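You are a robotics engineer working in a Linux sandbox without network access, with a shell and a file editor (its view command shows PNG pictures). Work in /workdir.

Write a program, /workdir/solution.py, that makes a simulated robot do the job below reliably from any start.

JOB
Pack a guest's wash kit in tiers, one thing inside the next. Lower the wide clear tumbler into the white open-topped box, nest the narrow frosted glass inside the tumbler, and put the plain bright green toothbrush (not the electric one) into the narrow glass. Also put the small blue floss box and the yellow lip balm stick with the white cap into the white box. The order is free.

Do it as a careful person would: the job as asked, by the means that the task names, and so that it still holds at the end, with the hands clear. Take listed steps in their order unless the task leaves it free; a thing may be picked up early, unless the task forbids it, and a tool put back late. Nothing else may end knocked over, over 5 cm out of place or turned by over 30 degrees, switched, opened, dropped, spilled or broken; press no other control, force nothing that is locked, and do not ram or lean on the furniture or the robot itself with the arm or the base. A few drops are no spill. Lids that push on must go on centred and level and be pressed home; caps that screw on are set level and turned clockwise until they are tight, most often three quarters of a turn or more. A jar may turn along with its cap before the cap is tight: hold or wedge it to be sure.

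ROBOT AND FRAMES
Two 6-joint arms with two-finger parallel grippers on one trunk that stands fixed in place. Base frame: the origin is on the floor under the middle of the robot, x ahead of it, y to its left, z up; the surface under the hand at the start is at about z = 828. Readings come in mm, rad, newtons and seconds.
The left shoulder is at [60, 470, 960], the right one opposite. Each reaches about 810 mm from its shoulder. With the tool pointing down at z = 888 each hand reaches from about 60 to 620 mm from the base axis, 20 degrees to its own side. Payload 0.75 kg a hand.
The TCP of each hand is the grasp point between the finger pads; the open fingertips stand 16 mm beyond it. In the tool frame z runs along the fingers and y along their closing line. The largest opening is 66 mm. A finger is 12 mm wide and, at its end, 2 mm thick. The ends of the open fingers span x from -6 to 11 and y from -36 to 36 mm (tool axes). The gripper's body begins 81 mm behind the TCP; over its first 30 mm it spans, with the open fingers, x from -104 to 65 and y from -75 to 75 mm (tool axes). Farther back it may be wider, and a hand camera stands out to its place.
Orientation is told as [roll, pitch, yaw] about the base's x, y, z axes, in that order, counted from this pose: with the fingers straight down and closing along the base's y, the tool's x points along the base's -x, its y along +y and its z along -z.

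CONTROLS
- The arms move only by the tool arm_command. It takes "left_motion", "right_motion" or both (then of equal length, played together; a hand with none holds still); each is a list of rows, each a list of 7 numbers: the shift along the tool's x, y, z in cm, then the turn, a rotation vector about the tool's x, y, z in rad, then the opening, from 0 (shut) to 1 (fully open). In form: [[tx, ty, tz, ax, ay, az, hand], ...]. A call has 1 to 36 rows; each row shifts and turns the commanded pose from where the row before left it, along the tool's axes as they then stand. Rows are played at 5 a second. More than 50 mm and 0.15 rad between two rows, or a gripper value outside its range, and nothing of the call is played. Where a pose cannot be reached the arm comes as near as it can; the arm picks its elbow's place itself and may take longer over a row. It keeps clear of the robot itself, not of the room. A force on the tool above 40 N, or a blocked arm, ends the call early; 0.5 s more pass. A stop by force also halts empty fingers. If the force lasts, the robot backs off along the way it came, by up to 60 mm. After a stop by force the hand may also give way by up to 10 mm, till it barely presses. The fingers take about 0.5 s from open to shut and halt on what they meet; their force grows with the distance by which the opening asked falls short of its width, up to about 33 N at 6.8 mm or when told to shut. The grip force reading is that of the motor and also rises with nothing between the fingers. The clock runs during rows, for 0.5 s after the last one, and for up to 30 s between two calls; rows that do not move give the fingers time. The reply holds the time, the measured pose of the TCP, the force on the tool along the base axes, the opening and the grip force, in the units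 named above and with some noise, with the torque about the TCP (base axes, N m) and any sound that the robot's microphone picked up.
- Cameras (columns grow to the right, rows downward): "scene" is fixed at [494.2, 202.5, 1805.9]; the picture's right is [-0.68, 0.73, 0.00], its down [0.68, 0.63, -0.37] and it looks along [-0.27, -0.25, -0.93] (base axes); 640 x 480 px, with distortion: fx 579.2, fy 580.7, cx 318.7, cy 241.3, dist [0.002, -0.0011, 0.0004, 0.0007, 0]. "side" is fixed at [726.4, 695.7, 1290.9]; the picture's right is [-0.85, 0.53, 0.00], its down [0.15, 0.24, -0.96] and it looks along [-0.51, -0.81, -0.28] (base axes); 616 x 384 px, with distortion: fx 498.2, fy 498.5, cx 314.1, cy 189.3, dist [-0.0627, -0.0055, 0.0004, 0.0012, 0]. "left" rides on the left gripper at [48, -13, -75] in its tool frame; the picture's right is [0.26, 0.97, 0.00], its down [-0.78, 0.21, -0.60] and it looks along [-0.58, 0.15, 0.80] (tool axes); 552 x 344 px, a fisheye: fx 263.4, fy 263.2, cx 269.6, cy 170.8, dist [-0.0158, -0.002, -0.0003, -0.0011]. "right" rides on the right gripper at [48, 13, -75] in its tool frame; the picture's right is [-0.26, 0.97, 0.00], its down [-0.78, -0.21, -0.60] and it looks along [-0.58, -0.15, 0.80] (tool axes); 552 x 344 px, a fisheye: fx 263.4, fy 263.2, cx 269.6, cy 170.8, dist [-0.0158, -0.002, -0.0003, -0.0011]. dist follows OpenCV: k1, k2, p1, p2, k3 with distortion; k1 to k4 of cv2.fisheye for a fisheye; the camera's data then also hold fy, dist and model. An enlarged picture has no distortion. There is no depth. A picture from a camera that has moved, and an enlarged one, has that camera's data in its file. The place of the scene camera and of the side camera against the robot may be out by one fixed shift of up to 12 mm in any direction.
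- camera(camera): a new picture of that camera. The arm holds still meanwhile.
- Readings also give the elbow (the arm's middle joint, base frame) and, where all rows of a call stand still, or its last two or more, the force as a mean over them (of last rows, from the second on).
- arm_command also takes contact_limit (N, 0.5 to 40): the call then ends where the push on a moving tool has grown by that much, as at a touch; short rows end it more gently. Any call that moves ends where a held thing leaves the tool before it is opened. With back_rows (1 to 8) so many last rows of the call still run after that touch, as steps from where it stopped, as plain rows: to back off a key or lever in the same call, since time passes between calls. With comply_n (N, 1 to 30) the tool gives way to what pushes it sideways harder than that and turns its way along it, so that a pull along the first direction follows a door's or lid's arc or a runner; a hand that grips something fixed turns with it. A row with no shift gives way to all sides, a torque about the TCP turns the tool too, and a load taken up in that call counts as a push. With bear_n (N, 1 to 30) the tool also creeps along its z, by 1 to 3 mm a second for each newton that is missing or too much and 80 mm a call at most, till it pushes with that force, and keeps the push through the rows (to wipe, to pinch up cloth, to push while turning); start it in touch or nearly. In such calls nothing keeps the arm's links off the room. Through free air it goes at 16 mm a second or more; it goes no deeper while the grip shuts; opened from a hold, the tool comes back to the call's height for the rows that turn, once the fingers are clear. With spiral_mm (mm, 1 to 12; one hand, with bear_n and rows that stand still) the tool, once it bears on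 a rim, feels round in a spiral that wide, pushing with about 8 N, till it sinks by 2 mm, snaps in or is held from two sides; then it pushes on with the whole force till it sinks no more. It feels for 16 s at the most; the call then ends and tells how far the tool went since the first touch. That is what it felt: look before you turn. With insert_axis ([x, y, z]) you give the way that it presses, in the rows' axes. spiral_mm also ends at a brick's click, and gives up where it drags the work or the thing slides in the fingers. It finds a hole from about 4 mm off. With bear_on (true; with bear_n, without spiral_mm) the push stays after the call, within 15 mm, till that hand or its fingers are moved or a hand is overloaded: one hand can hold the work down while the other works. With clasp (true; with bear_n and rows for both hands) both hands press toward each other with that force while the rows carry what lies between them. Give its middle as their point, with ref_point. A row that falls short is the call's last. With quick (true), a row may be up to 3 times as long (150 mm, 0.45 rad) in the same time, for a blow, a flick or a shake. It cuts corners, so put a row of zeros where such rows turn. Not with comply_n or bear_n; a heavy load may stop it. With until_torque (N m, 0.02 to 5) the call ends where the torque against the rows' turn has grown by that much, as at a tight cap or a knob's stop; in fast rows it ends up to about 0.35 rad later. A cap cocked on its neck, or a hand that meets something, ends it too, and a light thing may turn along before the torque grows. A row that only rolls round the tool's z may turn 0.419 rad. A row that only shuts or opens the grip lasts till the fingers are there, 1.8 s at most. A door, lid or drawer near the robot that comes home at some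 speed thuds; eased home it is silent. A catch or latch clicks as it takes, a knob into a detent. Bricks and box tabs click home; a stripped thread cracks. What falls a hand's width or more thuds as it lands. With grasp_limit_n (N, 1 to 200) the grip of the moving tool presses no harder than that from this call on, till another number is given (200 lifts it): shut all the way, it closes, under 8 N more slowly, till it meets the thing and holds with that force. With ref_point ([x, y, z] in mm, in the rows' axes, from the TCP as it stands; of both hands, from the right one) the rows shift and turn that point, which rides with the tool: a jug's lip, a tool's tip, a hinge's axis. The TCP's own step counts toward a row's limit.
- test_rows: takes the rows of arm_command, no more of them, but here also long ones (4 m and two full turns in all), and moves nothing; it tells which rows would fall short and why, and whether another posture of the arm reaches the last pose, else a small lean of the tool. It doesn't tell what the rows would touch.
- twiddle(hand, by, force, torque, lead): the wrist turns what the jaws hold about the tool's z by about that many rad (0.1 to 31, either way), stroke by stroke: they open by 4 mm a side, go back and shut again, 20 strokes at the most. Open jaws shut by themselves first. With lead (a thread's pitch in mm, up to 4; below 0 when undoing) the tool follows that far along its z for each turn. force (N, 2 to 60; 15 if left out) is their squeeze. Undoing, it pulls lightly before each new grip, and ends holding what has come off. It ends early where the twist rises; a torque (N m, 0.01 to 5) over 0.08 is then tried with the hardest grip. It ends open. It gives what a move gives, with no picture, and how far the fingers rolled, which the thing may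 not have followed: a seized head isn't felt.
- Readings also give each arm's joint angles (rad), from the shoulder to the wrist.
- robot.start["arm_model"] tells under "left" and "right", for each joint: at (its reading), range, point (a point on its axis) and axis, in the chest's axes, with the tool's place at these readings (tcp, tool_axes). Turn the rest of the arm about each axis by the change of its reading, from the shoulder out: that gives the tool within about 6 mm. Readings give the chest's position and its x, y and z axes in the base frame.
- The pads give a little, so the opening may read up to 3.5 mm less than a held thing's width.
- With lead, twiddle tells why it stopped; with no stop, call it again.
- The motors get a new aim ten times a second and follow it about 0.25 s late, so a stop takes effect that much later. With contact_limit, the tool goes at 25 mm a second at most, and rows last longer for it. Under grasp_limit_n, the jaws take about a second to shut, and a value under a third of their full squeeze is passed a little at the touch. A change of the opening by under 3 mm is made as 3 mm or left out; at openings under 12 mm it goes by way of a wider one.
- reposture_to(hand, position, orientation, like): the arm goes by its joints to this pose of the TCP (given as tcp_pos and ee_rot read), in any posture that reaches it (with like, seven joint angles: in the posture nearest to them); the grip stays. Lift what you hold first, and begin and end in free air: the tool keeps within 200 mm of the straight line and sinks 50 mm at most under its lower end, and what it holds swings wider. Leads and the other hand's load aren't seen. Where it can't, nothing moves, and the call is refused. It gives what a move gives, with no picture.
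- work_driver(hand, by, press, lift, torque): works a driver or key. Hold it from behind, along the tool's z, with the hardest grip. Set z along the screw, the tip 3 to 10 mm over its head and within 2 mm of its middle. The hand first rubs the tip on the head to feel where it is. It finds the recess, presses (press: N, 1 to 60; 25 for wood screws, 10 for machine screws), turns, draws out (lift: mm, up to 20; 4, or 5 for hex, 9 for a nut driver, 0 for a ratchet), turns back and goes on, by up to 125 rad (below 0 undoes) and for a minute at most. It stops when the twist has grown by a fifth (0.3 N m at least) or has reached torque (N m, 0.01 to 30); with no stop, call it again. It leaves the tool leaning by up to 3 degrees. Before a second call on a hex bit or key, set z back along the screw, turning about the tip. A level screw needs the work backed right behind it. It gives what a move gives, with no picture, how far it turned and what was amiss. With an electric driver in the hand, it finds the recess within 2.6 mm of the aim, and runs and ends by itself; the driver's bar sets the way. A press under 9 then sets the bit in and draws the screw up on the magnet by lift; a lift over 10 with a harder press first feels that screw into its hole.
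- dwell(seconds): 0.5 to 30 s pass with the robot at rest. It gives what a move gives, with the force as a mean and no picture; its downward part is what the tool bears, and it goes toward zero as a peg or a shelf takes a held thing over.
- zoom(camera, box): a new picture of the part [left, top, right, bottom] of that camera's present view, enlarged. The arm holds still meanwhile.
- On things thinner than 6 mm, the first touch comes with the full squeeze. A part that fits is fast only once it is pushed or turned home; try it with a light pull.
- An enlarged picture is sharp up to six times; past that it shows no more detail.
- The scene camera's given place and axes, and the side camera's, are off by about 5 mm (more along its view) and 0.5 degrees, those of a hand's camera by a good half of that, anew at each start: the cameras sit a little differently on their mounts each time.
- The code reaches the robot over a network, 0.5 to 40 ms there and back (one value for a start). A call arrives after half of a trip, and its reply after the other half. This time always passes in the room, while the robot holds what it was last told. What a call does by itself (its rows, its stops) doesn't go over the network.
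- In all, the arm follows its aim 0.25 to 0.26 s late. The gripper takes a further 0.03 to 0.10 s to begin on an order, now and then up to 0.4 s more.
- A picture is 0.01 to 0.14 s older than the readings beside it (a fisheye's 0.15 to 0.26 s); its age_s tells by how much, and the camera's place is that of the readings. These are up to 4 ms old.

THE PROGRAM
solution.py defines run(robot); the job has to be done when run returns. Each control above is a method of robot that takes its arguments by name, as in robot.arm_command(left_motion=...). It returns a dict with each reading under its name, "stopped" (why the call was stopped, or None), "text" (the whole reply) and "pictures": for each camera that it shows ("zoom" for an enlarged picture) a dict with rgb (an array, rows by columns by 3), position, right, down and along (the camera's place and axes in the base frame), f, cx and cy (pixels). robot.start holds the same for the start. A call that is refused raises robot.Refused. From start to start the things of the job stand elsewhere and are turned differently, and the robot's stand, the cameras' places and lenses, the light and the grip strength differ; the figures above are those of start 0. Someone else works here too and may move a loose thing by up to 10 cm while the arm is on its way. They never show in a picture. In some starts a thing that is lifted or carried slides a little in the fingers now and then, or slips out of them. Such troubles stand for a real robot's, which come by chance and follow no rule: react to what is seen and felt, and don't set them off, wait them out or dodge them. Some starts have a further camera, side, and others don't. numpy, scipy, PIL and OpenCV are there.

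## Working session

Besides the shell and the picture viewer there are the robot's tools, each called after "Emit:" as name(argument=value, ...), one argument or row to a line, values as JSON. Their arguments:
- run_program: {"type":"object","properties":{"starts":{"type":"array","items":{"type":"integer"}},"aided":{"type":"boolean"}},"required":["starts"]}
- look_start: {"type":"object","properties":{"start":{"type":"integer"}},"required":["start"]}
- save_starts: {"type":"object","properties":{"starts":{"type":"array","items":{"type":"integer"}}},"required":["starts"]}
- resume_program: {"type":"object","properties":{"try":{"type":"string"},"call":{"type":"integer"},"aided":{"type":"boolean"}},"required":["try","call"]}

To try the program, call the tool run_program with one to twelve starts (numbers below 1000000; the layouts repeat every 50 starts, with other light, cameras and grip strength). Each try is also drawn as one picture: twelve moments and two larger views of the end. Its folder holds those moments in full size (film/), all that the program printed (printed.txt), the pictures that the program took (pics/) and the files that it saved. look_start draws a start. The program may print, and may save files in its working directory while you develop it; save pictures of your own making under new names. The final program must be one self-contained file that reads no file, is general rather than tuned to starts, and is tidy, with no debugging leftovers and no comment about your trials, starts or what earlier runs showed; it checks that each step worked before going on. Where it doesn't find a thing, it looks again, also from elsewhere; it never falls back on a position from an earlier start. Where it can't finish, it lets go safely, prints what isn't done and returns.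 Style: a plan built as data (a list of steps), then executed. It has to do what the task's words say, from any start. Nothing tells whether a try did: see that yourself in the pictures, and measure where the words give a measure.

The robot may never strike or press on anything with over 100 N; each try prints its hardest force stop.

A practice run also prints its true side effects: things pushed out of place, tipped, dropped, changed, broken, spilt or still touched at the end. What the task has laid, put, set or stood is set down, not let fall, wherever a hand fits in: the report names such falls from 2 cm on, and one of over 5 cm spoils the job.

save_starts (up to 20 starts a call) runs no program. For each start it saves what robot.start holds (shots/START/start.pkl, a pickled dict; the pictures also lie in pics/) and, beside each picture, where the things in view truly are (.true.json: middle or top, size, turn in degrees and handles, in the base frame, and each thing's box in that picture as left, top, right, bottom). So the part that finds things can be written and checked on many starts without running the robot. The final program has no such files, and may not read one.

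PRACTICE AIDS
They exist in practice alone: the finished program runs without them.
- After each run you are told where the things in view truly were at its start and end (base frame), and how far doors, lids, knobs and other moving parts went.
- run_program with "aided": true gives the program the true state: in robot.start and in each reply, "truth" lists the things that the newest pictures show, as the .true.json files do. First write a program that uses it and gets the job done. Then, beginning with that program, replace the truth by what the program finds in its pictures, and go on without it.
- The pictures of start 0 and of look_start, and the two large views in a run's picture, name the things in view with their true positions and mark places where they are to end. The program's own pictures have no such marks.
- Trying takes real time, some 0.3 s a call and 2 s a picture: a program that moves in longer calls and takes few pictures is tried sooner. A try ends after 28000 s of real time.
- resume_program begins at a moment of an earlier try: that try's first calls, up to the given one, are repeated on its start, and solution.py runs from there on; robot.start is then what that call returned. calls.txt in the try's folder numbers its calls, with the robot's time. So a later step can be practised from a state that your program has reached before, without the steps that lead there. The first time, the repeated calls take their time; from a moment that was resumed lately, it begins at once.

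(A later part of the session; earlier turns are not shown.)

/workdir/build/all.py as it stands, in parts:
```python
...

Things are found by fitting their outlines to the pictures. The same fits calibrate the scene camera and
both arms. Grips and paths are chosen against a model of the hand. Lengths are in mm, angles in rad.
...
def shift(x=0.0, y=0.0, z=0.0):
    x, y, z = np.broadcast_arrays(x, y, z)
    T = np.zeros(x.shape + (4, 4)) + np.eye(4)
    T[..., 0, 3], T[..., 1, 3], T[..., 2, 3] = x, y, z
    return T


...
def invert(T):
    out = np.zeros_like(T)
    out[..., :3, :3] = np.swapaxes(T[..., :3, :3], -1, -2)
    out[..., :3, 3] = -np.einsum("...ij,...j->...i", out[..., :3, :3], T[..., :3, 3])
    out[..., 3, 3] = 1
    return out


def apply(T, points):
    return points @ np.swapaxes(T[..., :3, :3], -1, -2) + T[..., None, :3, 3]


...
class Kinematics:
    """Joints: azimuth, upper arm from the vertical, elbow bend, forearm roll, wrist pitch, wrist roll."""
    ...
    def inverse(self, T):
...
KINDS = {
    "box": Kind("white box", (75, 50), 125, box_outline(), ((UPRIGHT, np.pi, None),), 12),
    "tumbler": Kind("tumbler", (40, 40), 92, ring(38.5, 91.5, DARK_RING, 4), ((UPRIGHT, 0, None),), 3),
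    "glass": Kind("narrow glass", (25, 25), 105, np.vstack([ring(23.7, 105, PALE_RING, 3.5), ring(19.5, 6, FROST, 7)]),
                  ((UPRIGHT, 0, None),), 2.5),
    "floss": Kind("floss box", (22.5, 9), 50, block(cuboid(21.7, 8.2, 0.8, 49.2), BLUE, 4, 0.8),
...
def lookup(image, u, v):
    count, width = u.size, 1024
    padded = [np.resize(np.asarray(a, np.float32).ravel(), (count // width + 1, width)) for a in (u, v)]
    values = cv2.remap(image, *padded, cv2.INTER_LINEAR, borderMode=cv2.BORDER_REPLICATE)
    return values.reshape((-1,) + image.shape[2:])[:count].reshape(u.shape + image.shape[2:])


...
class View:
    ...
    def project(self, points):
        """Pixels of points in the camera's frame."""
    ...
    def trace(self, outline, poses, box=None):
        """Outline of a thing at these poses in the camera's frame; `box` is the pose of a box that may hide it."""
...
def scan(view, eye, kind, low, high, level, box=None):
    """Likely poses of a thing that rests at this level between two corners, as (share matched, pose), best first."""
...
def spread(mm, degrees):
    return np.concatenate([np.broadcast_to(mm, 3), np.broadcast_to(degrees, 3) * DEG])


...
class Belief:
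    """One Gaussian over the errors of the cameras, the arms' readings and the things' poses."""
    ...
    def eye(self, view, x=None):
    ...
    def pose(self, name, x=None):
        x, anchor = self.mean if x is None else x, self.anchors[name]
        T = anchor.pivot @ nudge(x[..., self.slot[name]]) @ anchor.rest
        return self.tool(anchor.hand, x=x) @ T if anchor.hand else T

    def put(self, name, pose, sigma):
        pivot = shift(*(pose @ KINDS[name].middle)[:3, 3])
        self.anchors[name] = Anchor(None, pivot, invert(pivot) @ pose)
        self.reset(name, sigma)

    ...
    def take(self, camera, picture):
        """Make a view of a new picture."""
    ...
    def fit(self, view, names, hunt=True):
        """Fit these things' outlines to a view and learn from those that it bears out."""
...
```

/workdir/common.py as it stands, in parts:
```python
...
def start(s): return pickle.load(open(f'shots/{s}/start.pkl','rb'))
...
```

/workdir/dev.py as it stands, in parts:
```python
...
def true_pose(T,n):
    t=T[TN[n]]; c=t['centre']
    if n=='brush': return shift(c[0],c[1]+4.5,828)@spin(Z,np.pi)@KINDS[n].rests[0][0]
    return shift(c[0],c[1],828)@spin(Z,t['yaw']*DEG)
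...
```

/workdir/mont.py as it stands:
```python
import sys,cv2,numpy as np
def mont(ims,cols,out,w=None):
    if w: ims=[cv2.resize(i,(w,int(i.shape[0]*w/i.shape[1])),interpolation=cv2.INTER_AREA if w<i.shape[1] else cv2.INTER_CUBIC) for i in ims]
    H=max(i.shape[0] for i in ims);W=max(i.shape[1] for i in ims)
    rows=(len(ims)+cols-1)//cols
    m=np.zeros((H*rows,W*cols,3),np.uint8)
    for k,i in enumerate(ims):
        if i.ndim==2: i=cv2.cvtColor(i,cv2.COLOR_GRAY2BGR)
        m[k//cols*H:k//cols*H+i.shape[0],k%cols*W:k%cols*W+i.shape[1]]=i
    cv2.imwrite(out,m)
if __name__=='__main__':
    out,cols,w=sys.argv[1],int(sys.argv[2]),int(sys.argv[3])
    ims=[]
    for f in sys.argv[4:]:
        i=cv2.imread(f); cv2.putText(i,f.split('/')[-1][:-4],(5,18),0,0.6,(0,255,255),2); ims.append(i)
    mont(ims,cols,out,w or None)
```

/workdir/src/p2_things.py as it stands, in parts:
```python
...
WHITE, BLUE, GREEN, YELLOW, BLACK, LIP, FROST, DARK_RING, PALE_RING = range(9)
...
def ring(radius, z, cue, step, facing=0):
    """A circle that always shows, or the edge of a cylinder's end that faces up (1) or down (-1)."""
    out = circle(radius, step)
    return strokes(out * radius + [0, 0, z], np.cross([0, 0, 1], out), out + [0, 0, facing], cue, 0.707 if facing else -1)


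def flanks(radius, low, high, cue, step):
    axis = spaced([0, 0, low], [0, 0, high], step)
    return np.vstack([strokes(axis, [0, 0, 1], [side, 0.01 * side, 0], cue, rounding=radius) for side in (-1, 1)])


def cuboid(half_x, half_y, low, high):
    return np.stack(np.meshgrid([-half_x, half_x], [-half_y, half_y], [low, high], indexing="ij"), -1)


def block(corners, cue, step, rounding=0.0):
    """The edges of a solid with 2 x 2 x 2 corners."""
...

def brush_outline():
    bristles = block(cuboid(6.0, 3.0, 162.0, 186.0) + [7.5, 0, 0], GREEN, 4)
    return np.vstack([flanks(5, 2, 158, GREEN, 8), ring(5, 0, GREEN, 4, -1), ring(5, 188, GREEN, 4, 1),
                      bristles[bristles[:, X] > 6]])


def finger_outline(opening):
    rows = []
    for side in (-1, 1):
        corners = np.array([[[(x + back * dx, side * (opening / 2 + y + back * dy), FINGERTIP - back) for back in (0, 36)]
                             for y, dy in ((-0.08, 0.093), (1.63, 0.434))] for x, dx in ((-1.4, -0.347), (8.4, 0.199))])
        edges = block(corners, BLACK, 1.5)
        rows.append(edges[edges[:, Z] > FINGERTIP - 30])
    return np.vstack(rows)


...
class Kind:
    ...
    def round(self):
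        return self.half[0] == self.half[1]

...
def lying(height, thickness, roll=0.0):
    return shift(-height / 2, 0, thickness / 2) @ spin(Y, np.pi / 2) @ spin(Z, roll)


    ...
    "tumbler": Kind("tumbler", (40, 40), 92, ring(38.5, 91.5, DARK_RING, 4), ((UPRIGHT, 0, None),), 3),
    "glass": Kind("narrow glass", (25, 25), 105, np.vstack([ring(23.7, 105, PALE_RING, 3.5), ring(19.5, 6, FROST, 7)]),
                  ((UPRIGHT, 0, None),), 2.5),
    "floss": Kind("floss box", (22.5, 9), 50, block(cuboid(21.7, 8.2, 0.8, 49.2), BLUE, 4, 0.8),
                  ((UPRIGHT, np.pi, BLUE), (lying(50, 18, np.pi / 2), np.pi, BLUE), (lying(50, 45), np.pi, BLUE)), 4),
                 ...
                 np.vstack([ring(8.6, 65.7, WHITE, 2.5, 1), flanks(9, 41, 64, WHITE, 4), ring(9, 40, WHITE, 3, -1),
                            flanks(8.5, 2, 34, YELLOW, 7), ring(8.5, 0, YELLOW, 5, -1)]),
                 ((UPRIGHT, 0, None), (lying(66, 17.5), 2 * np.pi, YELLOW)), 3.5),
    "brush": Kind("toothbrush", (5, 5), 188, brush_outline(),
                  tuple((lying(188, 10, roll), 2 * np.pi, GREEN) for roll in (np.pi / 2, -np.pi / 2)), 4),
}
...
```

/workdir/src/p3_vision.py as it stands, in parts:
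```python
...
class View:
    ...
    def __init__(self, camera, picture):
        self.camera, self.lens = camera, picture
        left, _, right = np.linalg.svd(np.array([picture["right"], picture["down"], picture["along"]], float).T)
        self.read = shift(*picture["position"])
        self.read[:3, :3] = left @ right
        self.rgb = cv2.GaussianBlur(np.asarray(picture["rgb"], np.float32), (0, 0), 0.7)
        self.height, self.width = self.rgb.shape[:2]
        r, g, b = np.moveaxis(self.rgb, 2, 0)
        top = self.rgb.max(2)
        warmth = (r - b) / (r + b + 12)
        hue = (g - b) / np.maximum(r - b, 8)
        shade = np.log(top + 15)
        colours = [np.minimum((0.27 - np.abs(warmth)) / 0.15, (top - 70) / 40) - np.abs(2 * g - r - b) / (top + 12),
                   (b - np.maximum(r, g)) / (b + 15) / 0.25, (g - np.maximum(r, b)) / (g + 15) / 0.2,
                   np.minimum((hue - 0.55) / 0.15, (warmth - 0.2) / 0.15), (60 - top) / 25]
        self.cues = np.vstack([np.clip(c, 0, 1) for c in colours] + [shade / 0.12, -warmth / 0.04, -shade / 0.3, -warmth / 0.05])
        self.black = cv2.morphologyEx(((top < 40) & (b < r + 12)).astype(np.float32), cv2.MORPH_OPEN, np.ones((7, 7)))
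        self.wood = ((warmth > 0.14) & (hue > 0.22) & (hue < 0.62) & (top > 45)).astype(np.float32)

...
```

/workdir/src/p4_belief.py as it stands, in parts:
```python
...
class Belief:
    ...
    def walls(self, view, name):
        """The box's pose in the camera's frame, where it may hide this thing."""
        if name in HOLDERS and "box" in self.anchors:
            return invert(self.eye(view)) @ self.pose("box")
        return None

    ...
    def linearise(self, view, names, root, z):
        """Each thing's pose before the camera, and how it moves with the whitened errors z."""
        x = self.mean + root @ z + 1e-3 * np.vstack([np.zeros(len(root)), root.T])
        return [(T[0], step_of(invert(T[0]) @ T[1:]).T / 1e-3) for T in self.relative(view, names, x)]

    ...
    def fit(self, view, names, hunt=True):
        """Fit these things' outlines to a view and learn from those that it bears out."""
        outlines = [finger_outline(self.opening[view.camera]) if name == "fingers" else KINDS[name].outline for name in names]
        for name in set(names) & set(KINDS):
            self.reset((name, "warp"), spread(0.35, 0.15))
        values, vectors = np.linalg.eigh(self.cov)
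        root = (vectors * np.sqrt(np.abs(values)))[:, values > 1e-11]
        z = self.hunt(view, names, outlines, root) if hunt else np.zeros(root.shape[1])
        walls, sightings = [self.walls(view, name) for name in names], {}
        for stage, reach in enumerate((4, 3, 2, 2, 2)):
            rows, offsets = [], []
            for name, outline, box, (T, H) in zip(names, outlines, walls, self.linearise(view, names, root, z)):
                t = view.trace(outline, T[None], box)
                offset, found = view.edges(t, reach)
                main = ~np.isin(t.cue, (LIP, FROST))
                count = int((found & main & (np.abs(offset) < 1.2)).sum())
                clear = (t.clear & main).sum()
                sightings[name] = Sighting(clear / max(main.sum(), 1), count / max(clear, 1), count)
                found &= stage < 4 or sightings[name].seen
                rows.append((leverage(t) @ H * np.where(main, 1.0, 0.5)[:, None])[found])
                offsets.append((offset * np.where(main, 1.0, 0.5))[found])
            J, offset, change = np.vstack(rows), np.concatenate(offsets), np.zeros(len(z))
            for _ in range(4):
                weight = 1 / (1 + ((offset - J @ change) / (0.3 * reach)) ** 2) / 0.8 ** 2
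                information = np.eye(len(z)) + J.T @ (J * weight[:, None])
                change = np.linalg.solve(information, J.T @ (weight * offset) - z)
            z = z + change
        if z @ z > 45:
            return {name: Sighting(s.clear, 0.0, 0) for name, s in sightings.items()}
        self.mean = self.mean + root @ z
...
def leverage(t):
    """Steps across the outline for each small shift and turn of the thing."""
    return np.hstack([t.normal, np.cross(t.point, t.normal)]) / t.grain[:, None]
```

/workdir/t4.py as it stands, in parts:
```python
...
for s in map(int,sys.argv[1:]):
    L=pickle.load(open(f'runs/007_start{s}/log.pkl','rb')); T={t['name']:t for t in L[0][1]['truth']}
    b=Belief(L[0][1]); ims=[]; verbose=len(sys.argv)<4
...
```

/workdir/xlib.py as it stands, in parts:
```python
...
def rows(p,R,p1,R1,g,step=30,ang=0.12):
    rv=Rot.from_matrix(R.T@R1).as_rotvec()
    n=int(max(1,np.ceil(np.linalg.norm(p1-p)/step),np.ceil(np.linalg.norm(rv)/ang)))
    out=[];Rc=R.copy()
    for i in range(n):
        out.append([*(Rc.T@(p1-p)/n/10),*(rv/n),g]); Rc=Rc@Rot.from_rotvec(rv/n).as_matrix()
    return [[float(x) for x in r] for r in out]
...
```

```bash
cd /workdir; cp v/b.png v/c.png; cp v/a.png v/d.png; python3 t4.py 0 1 2 4 5 6 7 8 9 10 11 | grep -v '^   [0-9]* [lr] '
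```

```text
0  0.92 box:1.0/0.96 0.89 tum:0.9/0.83 0.91 gla:1.0/1.00 0.80 bru:1.0/0.65 0.97 flo:1.0/1.00 0.78 bal:1.0/0.77
   err [0.2 0.3 0.3 0.4 0.2 0.5] scale 0.9988 shift [-3.84 -3.15] joints [array([ 0.6,  0.4, -0.3, -1.8,  2.8,  0.6]), array([ 0.2,  0.5,  0.2, -1.7,  1.2, -0.2])]
1  0.97 box:1.0/0.96 0.98 tum:1.0/1.00 0.92 gla:1.0/1.00 0.80 bru:0.9/0.61 0.92 flo:0.9/0.98 0.81 bal:1.0/0.79
   err [0.2 0.2 0.3 0.1 0.5 1.1] scale 1.0006 shift [ 4.25 -1.25] joints [array([ 0.7,  0. ,  0. , -2.1, -0.7,  2.9]), array([-0.4, -0. , -0.2,  1.2, -1.1, -2.4])]
2  0.85 box:1.0/0.89 0.98 tum:1.0/1.00 0.89 gla:1.0/1.00 0.85 bru:1.0/0.71 0.66 flo:1.0/0.63 0.76 bal:1.0/0.85
   err [0.3 0.4 0.6 0.4 0.5 0.9] scale 0.9991 shift [ 6.05 -3.18] joints [array([ 0.7, -0.1, -0.3, -3.6, -2.3,  0.2]), array([-0.3, -0.4,  0.2, -0. , -2.3,  0.7])]
4  0.98 box:1.0/1.00 0.97 tum:1.0/0.88 0.87 gla:1.0/1.00 0.80 bru:1.0/0.70 0.74 flo:1.0/0.76 0.80 bal:1.0/0.77
   err [0.2 0.4 0.8 0.5 0.3 0.2] scale 0.9982 shift [ 5.05 -0.17] joints [array([-0.3, -0.3,  0.6,  0.8, -2.6,  2.3]), array([ 0.1, -0.1,  0.3, -0.9, -1.6, -2.1])]
5  0.96 box:1.0/1.00 0.87 tum:0.9/0.84 0.80 gla:1.0/0.86 0.87 bru:1.0/0.69 0.59 flo:1.0/0.41? 0.75 bal:1.0/0.78
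   err [0.1 0.2 0.3 0.3 0.3 0.5] scale 0.9997 shift [-0.77 -0.67] joints [array([ 0.4,  0.3,  0.2, -1.3,  0.1, -3. ]), array([-0.2, -0.2,  0.3,  0.3,  1.2,  2.6])]
6  0.96 box:1.0/1.00 0.98 tum:1.0/0.91 0.76 gla:1.0/0.70 0.83 bru:0.9/0.74 0.84 flo:1.0/0.65 0.69 bal:1.0/0.71
   err [0.2 0.3 0.5 0.4 0.4 0.2] scale 0.9985 shift [ 1.72 -1.43] joints [array([-0.1,  0.1,  0.1,  1.3,  0.8,  0.8]), array([-0.1, -0.7, -0. ,  1.2, -1.1, -2. ])]
7  0.91 box:1.0/0.90 0.98 tum:1.0/1.00 0.83 gla:1.0/0.86 0.83 bru:1.0/0.68 0.91 flo:1.0/0.78 0.69 bal:1.0/0.65
   err [0.1 0.2 0.3 0.3 0.6 0.6] scale 0.9995 shift [-2.44 -3.13] joints [array([ 1.5,  0.2,  0.2, -6.3, -0.3, -0.8]), array([ 0.6, -0.2,  0.4, -2.1,  0.1,  1.6])]
8  0.94 box:1.0/1.00 0.98 tum:1.0/0.98 0.86 gla:1.0/1.00 0.88 bru:1.0/0.67 0.88 flo:1.0/0.74 0.84 bal:1.0/0.84
   err [0.3 0.4 0.2 0.5 0.3 0.6] scale 0.9982 shift [2.21 2.63] joints [array([ 0.3,  1. , -1.1,  1.1,  4.6,  2.1]), array([-0.5,  0.1, -0.2,  2.6, -0.7, -2.3])]
9  0.96 box:1.0/1.00 0.98 tum:1.0/1.00 0.96 gla:1.0/1.00 0.88 bru:1.0/0.67 0.61 flo:0.8/0.49? 0.90 bal:1.0/0.91
   err [0.3 0.9 0.7 0.4 0.3 0.4] scale 0.9971 shift [ 0.62 -3.9 ] joints [array([-0.9,  0.3, -0.3,  3.2,  1.2,  2.1]), array([ 0.4, -0.3, -0.2, -1.4,  0.2, -4.2])]
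10  0.96 box:1.0/1.00 0.98 tum:1.0/0.92 0.87 gla:1.0/1.00 0.82 bru:1.0/0.68 0.77 flo:0.9/0.81 0.82 bal:1.0/0.82
   err [0.1 0.3 0.2 0.4 0.2 0.8] scale 0.9994 shift [0.87 2.22] joints [array([ 0.7, -0. ,  0.3, -2.2, -0.4,  1.5]), array([ 0.7,  0.4, -0. , -2.3, -1.9, -3.2])]
11  0.99 box:1.0/1.00 0.98 tum:1.0/1.00 0.91 gla:1.0/0.95 0.79 bru:1.0/0.73 0.82 flo:1.0/0.67 0.81 bal:1.0/0.75
   err [0.2 0.5 0.9 0.4 0.5 0.3] scale 0.9978 shift [ 0.83 -1.19] joints [array([ 0.7, -0.1,  0.1, -3. , -1.6, -3.1]), array([-0.2,  0.1, -0.2, -0.1,  2. , -1.9])]
balm 0 mid hand 1512 0.14; balm 0 mid scene 202 0.02; balm 0 top hand 1101 0.04; balm 0 top scene 148 -0.01; balm 3 foot hand 258 -0.12; balm 3 mid hand 569 0.6; balm 3 mid scene 65 0.57; box 0 foot hand 2645 0.15; box 0 foot scene 239 0.08; box 0 mid hand 2549 -0.3; box 0 mid scene 300 -0.25; box 0 top hand 1999 0.41; box 0 top scene 414 0.05; box 5 top hand 2566 -0.08; box 5 top scene 368 -0.39; brush 2 mid hand 2700 -0.41; brush 2 mid scene 447 0.02; brush 2 top hand 367 0.16; brush 2 top scene 51 -0.01; floss 1 foot hand 882 -0.31; floss 1 foot scene 92 -0.03; floss 1 mid hand 1374 -0.28; floss 1 mid scene 186 -0.08; floss 1 top hand 1195 -0.21; floss 1 top scene 157 -0.03; glass 6 mid hand 374 -0.13; glass 6 mid scene 171 -0.38; glass 8 top hand 982 -0.39; glass 8 top scene 466 -0.31; tumbler 7 top hand 3583 0.1; tumbler 7 top scene 627 0.01; 
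```

View /workdir/v/d.png

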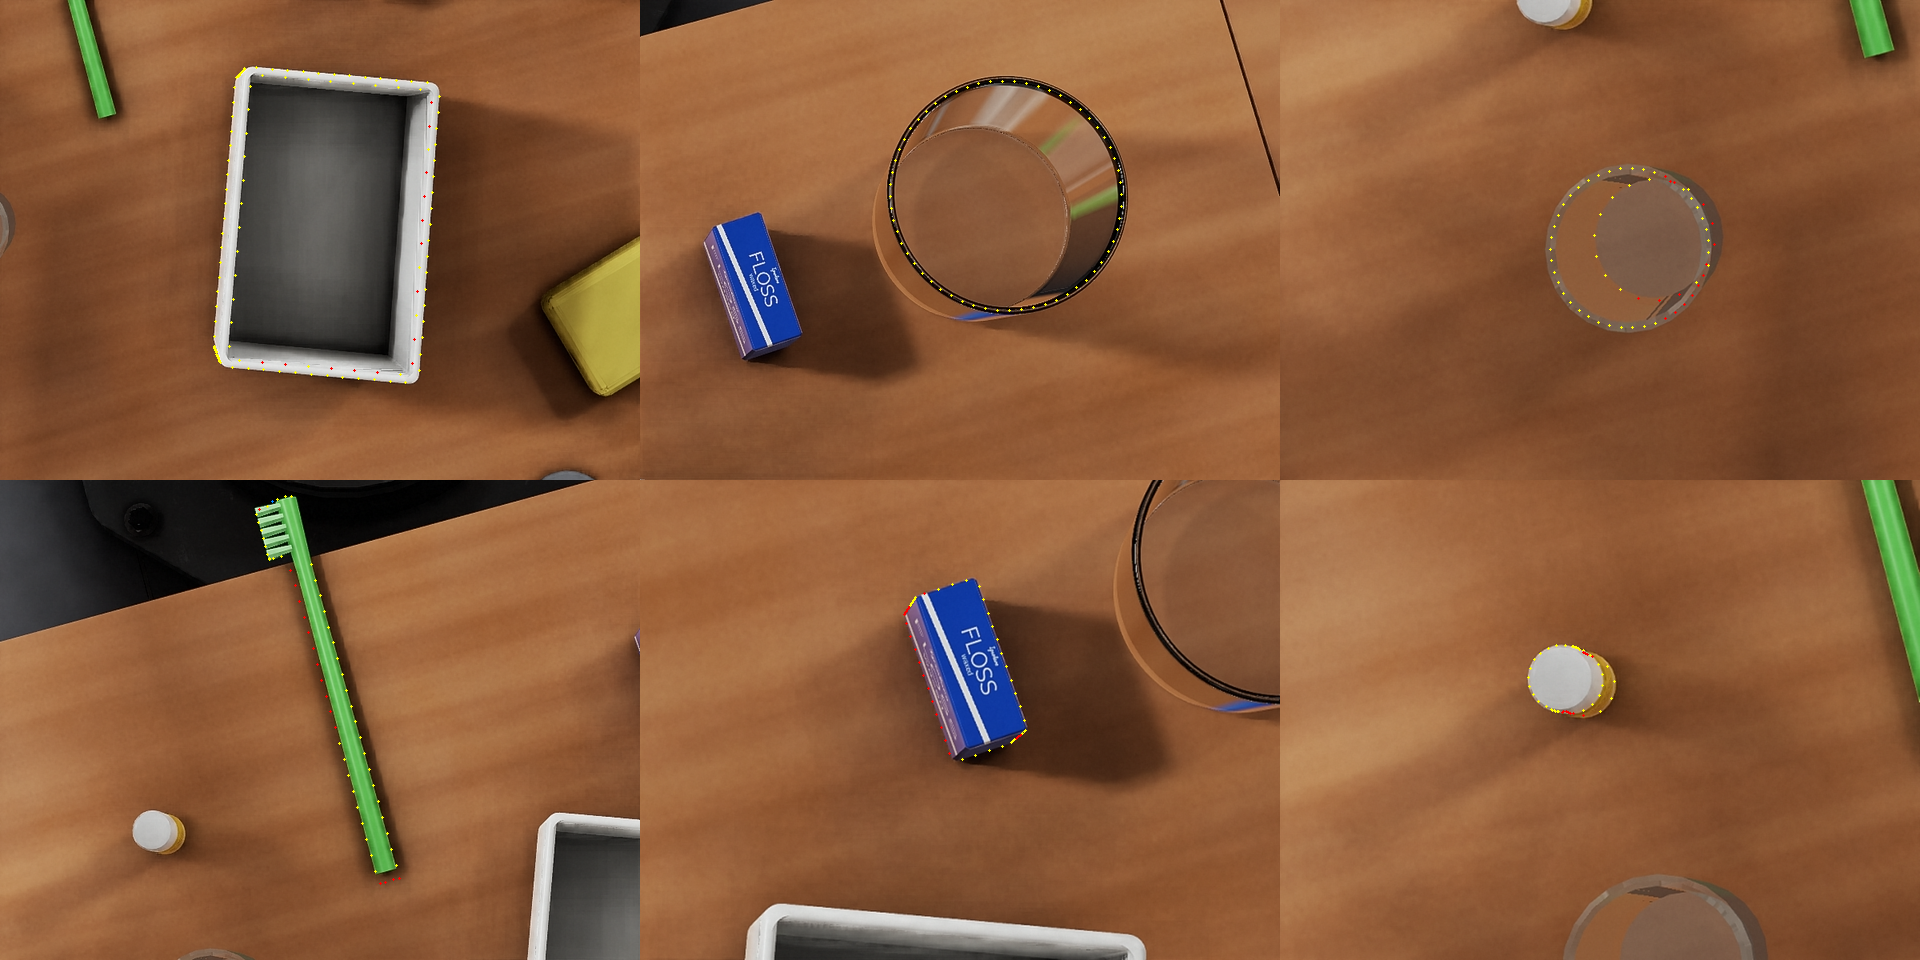

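```bash
cd /workdir; cat > t5.py <<'E'
from dev import *
acc=[]
for s in (0,2,3,4,5,6,8,9,10):
    L=pickle.load(open(f'runs/007_start{s}/log.pkl','rb')); T={t['name']:t for t in L[0][1]['truth']}
    b=Belief(L[0][1]); r=[r for k,r in L if k=='zoom'][3]; n='brush'
    v=b.take('scene',r['pictures']['zoom']); c=(true_pose(T,n)@KINDS[n].middle)[:2,3]
    F=scan(v,b.eye(v),KINDS[n],c-30,c+30,828); b.put(n,F[0][1],spread((30,30,0),(0,0,15))); b.fit(v,[n],False)
    x,z=np.meshgrid(np.arange(-12,20,.125),np.arange(-6,194,.125),indexing='ij'); P=np.stack([x,0*x,z],-1)
    px=v.project(apply(invert(b.eye(v))@b.pose(n),P)); acc.append(lookup(v.lens['rgb'].astype(np.float32),px[...,0],px[...,1]))
m=np.mean(acc,0); g=(m[...,1]-np.maximum(m[...,0],m[...,2]))/(m[...,1]+15)>.1
for z in (2,5,20,50,80,110,130,145,155,160,165,175,185):
    i=np.flatnonzero(g[:,int((z+6)*8)]); print(z,(i[[0,-1]]/8-12) if len(i) else None,end='; ')
i=np.flatnonzero(g[96]); print(i[[0,-1]]/8-6)
L=pickle.load(open('runs/004_start6/log.pkl','rb')); Zs=[r['pictures']['zoom']['rgb'][...,::-1] for k,r in L if k=='zoom']
im=np.vstack([m[...,::-1].astype(np.uint8),cv2.resize(np.hstack([Zs[7],Zs[5],Zs[3]]),(1600,333))]); cv2.imwrite('v/a.png',im)
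E
python3 t5.py
```

```text
2 None; 5 [-4.25  4.25]; 20 [-5.    5.12]; 50 [-5.12  4.5 ]; 80 [-5.25  4.  ]; 110 [-5.38  3.5 ]; 130 [-5.38  3.12]; 145 [-5.5   2.75]; 155 [-5.75  3.  ]; 160 [-6.5  12.38]; 165 [-6.75 15.25]; 175 [-7.25 15.  ]; 185 [-7.62 14.88]; [  4.38 189.88]
```

View /workdir/v/a.png

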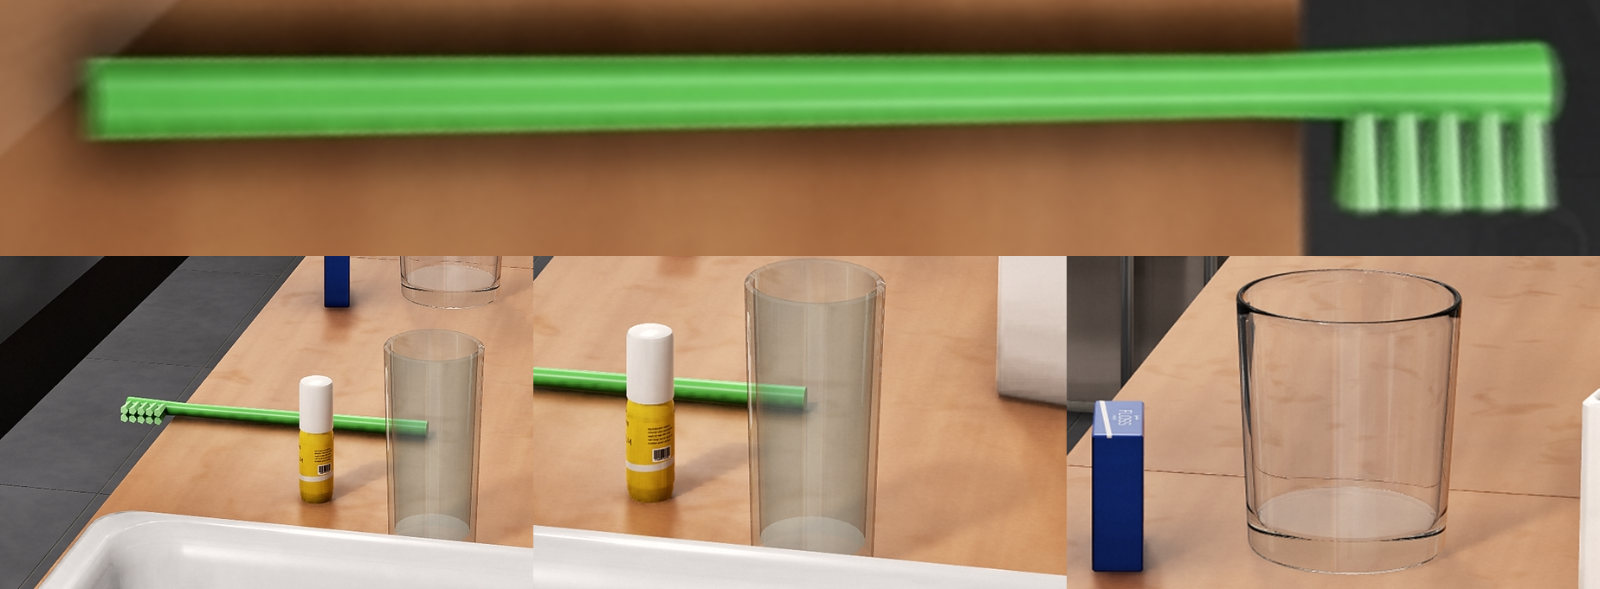

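```bash
cd /workdir; python3 - <<'E'
import re
s=open('src/p2_things.py').read()
a=s.index('def brush_outline'); b=s.index('def finger_outline')
s=s[:a]+'''def brush_outline():
    handle = flanks(1, 2, 154, GREEN, 8)
    handle[:, 10] = np.interp(handle[:, Z], (0, 145), (5.1, 3.9))
    head = block(cuboid(10.5, 4.0, 158.5, 184.5) + [6.0, 0, 0], GREEN, 5)
    return np.vstack([handle, ring(5, 0, GREEN, 4, -1), head[(head[:, Z] > 159) | (head[:, X] > 6)]])


'''+s[b:]
s=s.replace('(5, 5), 188,','(5, 5), 185,').replace('lying(188, 10','lying(185, 10').replace('ring(23.7, 105','ring(23.4, 105').replace('ring(19.5, 6','ring(19.2, 6').replace('flanks(8.5, 2, 34','flanks(8.9, 2, 34').replace('cuboid(21.7, 8.2, 0.8, 49.2), BLUE, 4, 0.8','cuboid(21.6, 8.1, 0.8, 49.2), BLUE, 4, 0.8')
open('src/p2_things.py','w').write(s)
s=open('src/p3_vision.py').read()
s=s.replace('(b - np.maximum(r, g)) / (b + 15) / 0.25','(b - g - 2) / (b + 15) / 0.2')
open('src/p3_vision.py','w').write(s)
E
python3 t4.py 0 2 5 9 | grep -v '^   [0-9]* [lr] ' | cut -c1-700
cat > t6.py <<'E'
from dev import *
rec=pickle.load(open('runs/006_start0/rec.pkl','rb')); st=pickle.load(open('shots/0/start.pkl','rb')); K=Kinematics(st['arm_model']['left'],np.array(st['chest position']))
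def P(p,R): T=shift(*p); T[:3,:3]=R; return T
C=np.array([K.inverse(P(r[0],r[1])) for r in rec]); Q=np.array([K.inverse(P(*r[3])) for r in rec]); J=np.array([r[2] for r in rec])
print(Q[0],J[0]);
for i in list(range(101,123))+list(range(143,165)): print(i,((C[i]-C[i-1])*1000).round().astype(int),((Q[i]-Q[i-1])*1000).round(1),((Q[i]-C[i])*1000).round().astype(int),rec[i][5])
E
python3 t6.py
```

```text
0  0.92 box:1.0/0.96 0.89 tum:0.9/0.83 0.97 gla:1.0/1.00 0.90 bru:0.8/0.94 0.98 flo:1.0/1.00 0.77 bal:1.0/0.81
   err [0.6 0.2 1.1 0.  0.7 2.4] scale 0.9964 shift [-3.9  -3.27] joints [array([ 0.6,  0.5, -0.3, -1.8,  2.8,  0.5]), array([ 0.1,  0.3,  0.2, -1.7,  1.3, -0.3])]
2  0.85 box:1.0/0.89 0.98 tum:1.0/1.00 0.95 gla:1.0/1.00 0.90 bru:1.0/0.70 0.94 flo:1.0/0.89 0.74 bal:1.0/0.85
   err [0.2 0.3 0.8 0.1 0.1 0.4] scale 0.9990 shift [ 5.22 -2.3 ] joints [array([ 0.8, -0.1, -0.3, -3.7, -2.2,  0.1]), array([-0.2, -0.3,  0.1, -0. , -2.3,  0.7])]
5  0.96 box:1.0/1.00 0.87 tum:0.9/0.84 0.90 gla:1.0/1.00 0.96 bru:0.9/0.86 0.88 flo:1.0/0.85 0.75 bal:1.0/0.77
   err [0.4 0.2 0.7 0.2 0.5 2. ] scale 0.9980 shift [-1.16  0.19] joints [array([ 0.5,  0.2,  0.2, -1.3,  0.2, -3. ]), array([-0.1,  0.1,  0.2,  0.3,  1.2,  2.7])]
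9  0.96 box:1.0/1.00 0.98 tum:1.0/1.00 0.96 gla:1.0/1.00 0.96 bru:1.0/0.77 0.61 flo:0.8/0.60 0.89 bal:1.0/0.91
   err [1.6 2.2 1.3 3.6 0.4 1.6] scale 0.9945 shift [-0.97 -3.1 ] joints [array([-0.9,  0.2, -0.1,  3.2,  1.2,  1.9]), array([ 0.5, -0. , -0.4, -1.4,  0.3, -4.1])]
balm 0 mid hand 517 0.18; balm 0 mid scene 74 0.0; balm 0 top hand 378 0.04; balm 0 top scene 52 -0.03; balm 3 foot hand 100 -0.19; balm 3 mid hand 183 0.08; box 0 foot hand 993 0.23; box 0 foot scene 75 0.09; box 0 mid hand 992 -0.27; box 0 mid scene 90 -0.31; box 0 top hand 858 0.41; box 0 top scene 162 0.02; box 5 top hand 1018 -0.04; box 5 top scene 131 -0.51; brush 2 foot hand 91 -0.66; brush 2 mid hand 1095 -0.38; brush 2 mid scene 177 -0.03; brush 2 top hand 133 -0.57; floss 1 foot hand 300 -0.3; floss 1 foot scene 53 -0.01; floss 1 mid hand 437 -0.17; floss 1 mid scene 74 -0.06; floss 1 top hand 385 -0.14; floss 1 top scene 53 -0.01; glass 6 mid hand 107 -0.09; glass 6 mid scene 65 -
[-0.68  0.38  1.19  0.01  1.48 -0.16] [ 0.68  0.18  0.    1.38 -0.01  1.48  0.16]
101 [  7  15 -24  -5   7  10] [  1.4  14.3 -23.    3.9  -2.8   0.5] [ -3 -12  17   3  -4  -8] 77.6
102 [  7  15 -25  -5   8  10] [  6.4  12.7 -19.9  -4.4   2.    8.9] [ -3 -15  23   3 -10  -9] 78.3
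103 [  7  16 -26  -4   8  10] [  8.   19.6 -32.2  -8.2  12.7  13.7] [ -2 -11  17  -1  -6  -5] 79.1
104 [  7  16 -27  -4   9  10] [  6.2  13.4 -24.1  -1.7   9.    6.4] [ -3 -14  20   2  -6  -9] 79.8
105 [  7  17 -28  -4  10  10] [  7.8  18.6 -29.1  -6.4   6.9  13.1] [ -2 -12  19   0  -8  -6] 80.6
106 [0 0 0 0 0 0] [ 0.5  2.8 -6.  -0.5  3.   1.3] [-2 -9 13 -1 -5 -4] 81.3
107 [0 0 0 0 0 0] [ 0.1  0.4 -1.3 -0.2  0.9  0.4] [-1 -9 11 -1 -4 -4] 82.0
108 [ -7 -17  28   4 -10 -10] [-1.9  1.3  9.9  2.8 -0.3 -6.7] [ 3  9 -7 -2  5 -1] 82.7
109 [ -7 -16  27   4  -9 -10] [-6.  -0.1 27.4  2.6 -7.9 -7.9] [ 4 26 -7 -4  6  1] 83.4
110 [ -7 -16  26   4  -8 -10] [-7.6 -3.6 20.5  2.9 -7.  -8.4] [  4  38 -12  -6   7   2] 84.1
111 [ -7 -15  25   5  -8 -10] [ -7.8 -17.7  27.2   5.5  -9.5 -11. ] [  3  36 -10  -5   6   1] 84.8
112 [ -7 -15  24   5  -7 -10] [ -8.7 -15.8  25.2   8.4  -6.8 -14.9] [ 1 35 -9 -1  6 -3] 85.6
113 [ -7 -15  24   5  -7 -10] [ -7.2 -18.9  30.5   3.7 -10.1  -8.6] [ 2 31 -2 -2  3 -2] 86.5
114 [ -7 -14  23   5  -6 -10] [ -7.  -11.6  16.4   3.8  -3.1  -8.8] [ 2 33 -9 -3  7  0] 87.2
115 [ -7 -14  22   5  -6 -10] [ -8.7 -15.6  24.7   6.1  -8.5 -12.3] [ 1 32 -6 -1  4 -2] 87.9
116 [ -8 -14  21   5  -6 -10] [ -6.  -15.3  25.    2.8  -6.3  -8.6] [ 2 30 -2 -3  4 -1] 88.6
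117 [0 0 0 0 0 0] [-0.2 -0.8  1.3  0.1 -0.4 -0.3] [ 2 29 -1 -3  3 -1] 89.3
118 [  8  14 -21  -5   6  10] [ 1.4 -1.1 -4.7  1.5 -1.3  1.7] [ -4  15  16   3  -4 -10] 90.0
119 [  7  14 -22  -5   6  10] [  7.5  -0.7 -25.1  -5.5   6.7  11. ] [-4  0 13  2 -3 -9] 90.8
120 [  7  14 -23  -5   6  10] [  7.4   3.5 -21.3  -4.9   5.7  10.6] [ -4 -11  14   2  -4  -9] 91.5
121 [  7  15 -24  -5   7  10] [  7.7  12.8 -22.   -4.8   7.2  10.7] [ -4 -13  16   2  -4  -8] 92.2
122 [  7 -14  23  -3 -10   6] [ 7.3  0.7  1.8 -2.3 -2.6  5.9] [-4  2 -5  2  4 -8] 92.9
143 [  0   1 -18  -2  17   4] [-0.2 -0.4 -2.7 -0.7  7.2  1.7] [ -4  31  11   3  -7 -10] 107.8
144 [  0   1 -18  -2  17   4] [  0.7  -1.1 -18.5  -3.4  20.7   6.1] [-3 29 11  1 -3 -8] 108.5
145 [  0   1 -19  -2  17   4] [ -0.4  -1.7 -15.    0.1  12.5   3.9] [-3 26 15  3 -7 -9] 109.3
146 [  0   2 -20  -2  17   4] [  0.5  -1.  -14.9  -2.7  17.3   4.8] [-3 23 20  2 -7 -8] 110.0
147 [  0   2 -20  -2  18   4] [ -0.1  -0.  -24.8  -1.7  18.9   5.5] [-3 21 15  2 -6 -7] 110.7
148 [0 0 0 0 0 0] [ 0.5 -0.4 -1.6 -1.4  1.5 -0.3] [-2 21 14  0 -5 -7] 111.4
149 [0 0 0 0 0 0] [-0.2 -1.   1.   1.  -1.7 -0.5] [-3 19 15  1 -7 -8] 112.1
150 [  0  -2  20   2 -18  -4] [-0.5  1.9 -1.9  1.7 -4.9 -1.1] [-3 24 -8  1  6 -5] 112.8
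151 [  0  -2  20   2 -17  -4] [  0.3   0.1  22.6  -0.9 -18.   -1.4] [-3 26 -5 -1  6 -2] 113.5
152 [  0  -1  19   2 -17  -4] [  0.    0.9  12.8   1.2 -13.4  -5. ] [ -3  28 -11  -2   9  -3] 114.2
153 [  0  -1  18   2 -17  -4] [  0.3  -0.7  18.2   1.6 -17.1  -3.9] [ -3  28 -11  -2   9  -2] 114.9
154 [  0  -1  18   2 -17  -4] [ -0.4  -0.6  19.4   2.2 -18.2  -5.1] [ -3  28 -10  -2   8  -3] 115.7
155 [  0   0  17   2 -16  -4] [  0.8  -1.2  20.6  -0.2 -18.9  -2.2] [-2 28 -6 -4  5 -1] 116.4
156 [  0   0  17   2 -16  -4] [ -0.7   1.2  16.1   4.3 -15.7  -6.1] [-3 29 -7 -1  6 -3] 117.1
157 [  0   0  16   2 -16  -4] [  0.5   0.8  12.    0.8 -14.   -2.6] [ -2  29 -11  -2   8  -1] 117.8
158 [  0   1  16   2 -16  -4] [ -0.   -0.5  13.2   2.7 -14.1  -3.9] [ -2  28 -13  -2   9  -1] 118.5
159 [0 0 0 0 0 0] [ 0.1 -0.2  1.   0.  -0.8 -0.1] [ -2  28 -12  -2   9  -1] 119.2
160 [  0  -1 -16  -2  16   4] [-0.3 -1.5  1.3  0.5  6.2 -0.4] [-3 27  5  1 -1 -5] 119.9
161 [  0   0 -16  -2  16   4] [ -0.   -1.  -13.8  -0.9  17.    3.5] [-3 26  7  2  0 -6] 120.7
162 [  0   0 -17  -2  16   4] [  0.3  -0.1 -14.9  -1.9  14.5   4.2] [-2 26  9  2 -2 -6] 121.4
163 [  0   0 -17  -2  16   4] [  0.5  -0.8 -17.   -2.8  15.9   3.6] [-2 25  9  1 -2 -7] 122.1
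164 [  7  -6   9 -20 -13  14] [  3.6  -0.6   0.1 -18.   -1.   13.8] [-5 30  0  3 10 -7] 122.8
```

```bash
cd /workdir; python3 - <<'E'
s=open('src/p4_belief.py').read()
s=s.replace('''        root = (vectors * np.sqrt(np.abs(values)))[:, values > 1e-11]
''','''        root = (vectors * np.sqrt(np.abs(values)))[:, values > 1e-11]
        root = np.hstack([np.zeros((len(root), len(names))), root])    # each outline may also look swollen or shrunk
''')
s=s.replace('''            for name, outline, box, (T, H) in zip(names, outlines, walls, self.linearise(view, names, root, z)):
                t = view.trace(outline, T[None], box)
''','''            for i, (name, (T, H)) in enumerate(zip(names, self.linearise(view, names, root, z))):
                t = view.trace(outlines[i], T[None], walls[i])
''')
s=s.replace('''                rows.append((leverage(t) @ H * np.where(main, 1.0, 0.5)[:, None])[found])
                offsets.append((offset * np.where(main, 1.0, 0.5))[found])
''','''                slopes, trust = leverage(t) @ H, np.where(main, 1.0, 0.5)
                slopes[:, i] = 0.4
                rows.append((slopes * trust[:, None])[found])
                offsets.append(((offset - 0.4 * z[i]) * trust)[found])
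''')
open('src/p4_belief.py','w').write(s)
E
python3 t4.py 9
```

```text
left fin:1.0/1.00 [-3.46  2.11  0.73 -0.   -0.    0.  ]
right fin:1.0/1.00 [ 0.5  -1.42  0.51  0.    0.   -0.  ]
9  0.96 box:1.0/1.00 0.98 tum:1.0/1.00 0.96 gla:1.0/1.00 0.95 bru:1.0/0.77 0.81 flo:1.0/0.83 0.89 bal:1.0/0.89
   0 l box:1.0/0.93 tum:1.0/1.00 gla:0.6/0.00! flo:1.0/0.93 bal:0.0/0.00? bru:0.0/0.00? 1.1s jump 14.1
   1 l box:0.7/1.00 tum:0.6/1.00 gla:1.0/0.19! flo:1.0/0.89 bal:1.0/0.88 bru:0.6/0.31! 0.4s jump 1.8
   2 l box:1.0/0.84 tum:0.1/0.67? gla:0.0/0.00? flo:1.0/0.93 bal:1.0/0.89 bru:0.7/0.97 0.5s jump 2.9
   3 l box:0.8/0.72 tum:1.0/1.00 gla:0.0/0.00? flo:1.0/0.69 bal:0.0/0.00? bru:0.3/0.71? 0.0s jump 1.4
   4 l box:0.8/0.69 tum:0.8/0.84 gla:1.0/0.00! flo:1.0/0.94 bal:1.0/0.98 bru:0.5/0.88 0.1s jump 1.1
   5 r box:1.0/0.78 tum:0.0/0.00? gla:1.0/0.31! flo:0.0/0.00? bal:1.0/0.94 bru:0.8/0.86 1.0s jump 12.7
   6 r box:1.0/0.88 tum:1.0/0.53? gla:1.0/1.00 flo:1.0/0.96 bal:1.0/0.66 bru:1.0/0.83 0.4s jump 3.5
   7 r box:0.7/0.80 tum:1.0/0.73 gla:0.9/0.36! flo:1.0/0.85 bal:0.1/0.00? bru:1.0/0.97 0.5s jump 2.2
   8 r box:0.5/0.85 tum:0.0/0.00? gla:1.0/1.00 flo:0.9/0.74 bal:0.4/0.58? bru:0.5/0.97 0.1s jump 0.6
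   9 r box:1.0/0.63 tum:0.1/0.00? gla:0.6/0.67 flo:0.0/0.00? bal:1.0/0.92 bru:0.9/0.87 0.1s jump 1.2
   10 r box:1.0/0.69 tum:1.0/0.60 gla:1.0/0.57 flo:0.0/0.00? bal:1.0/0.96 bru:1.0/0.90 0.1s jump 2.3
   err [0.6 0.7 1.2 0.3 0.5 1.8] scale 0.9963 shift [ 0.73 -3.51] joints [array([-0.8,  0.4, -0.2,  3.2,  1.1,  2.1]), array([ 0.5,  0.1, -0.4, -1.4,  0.3, -4.2])]
```

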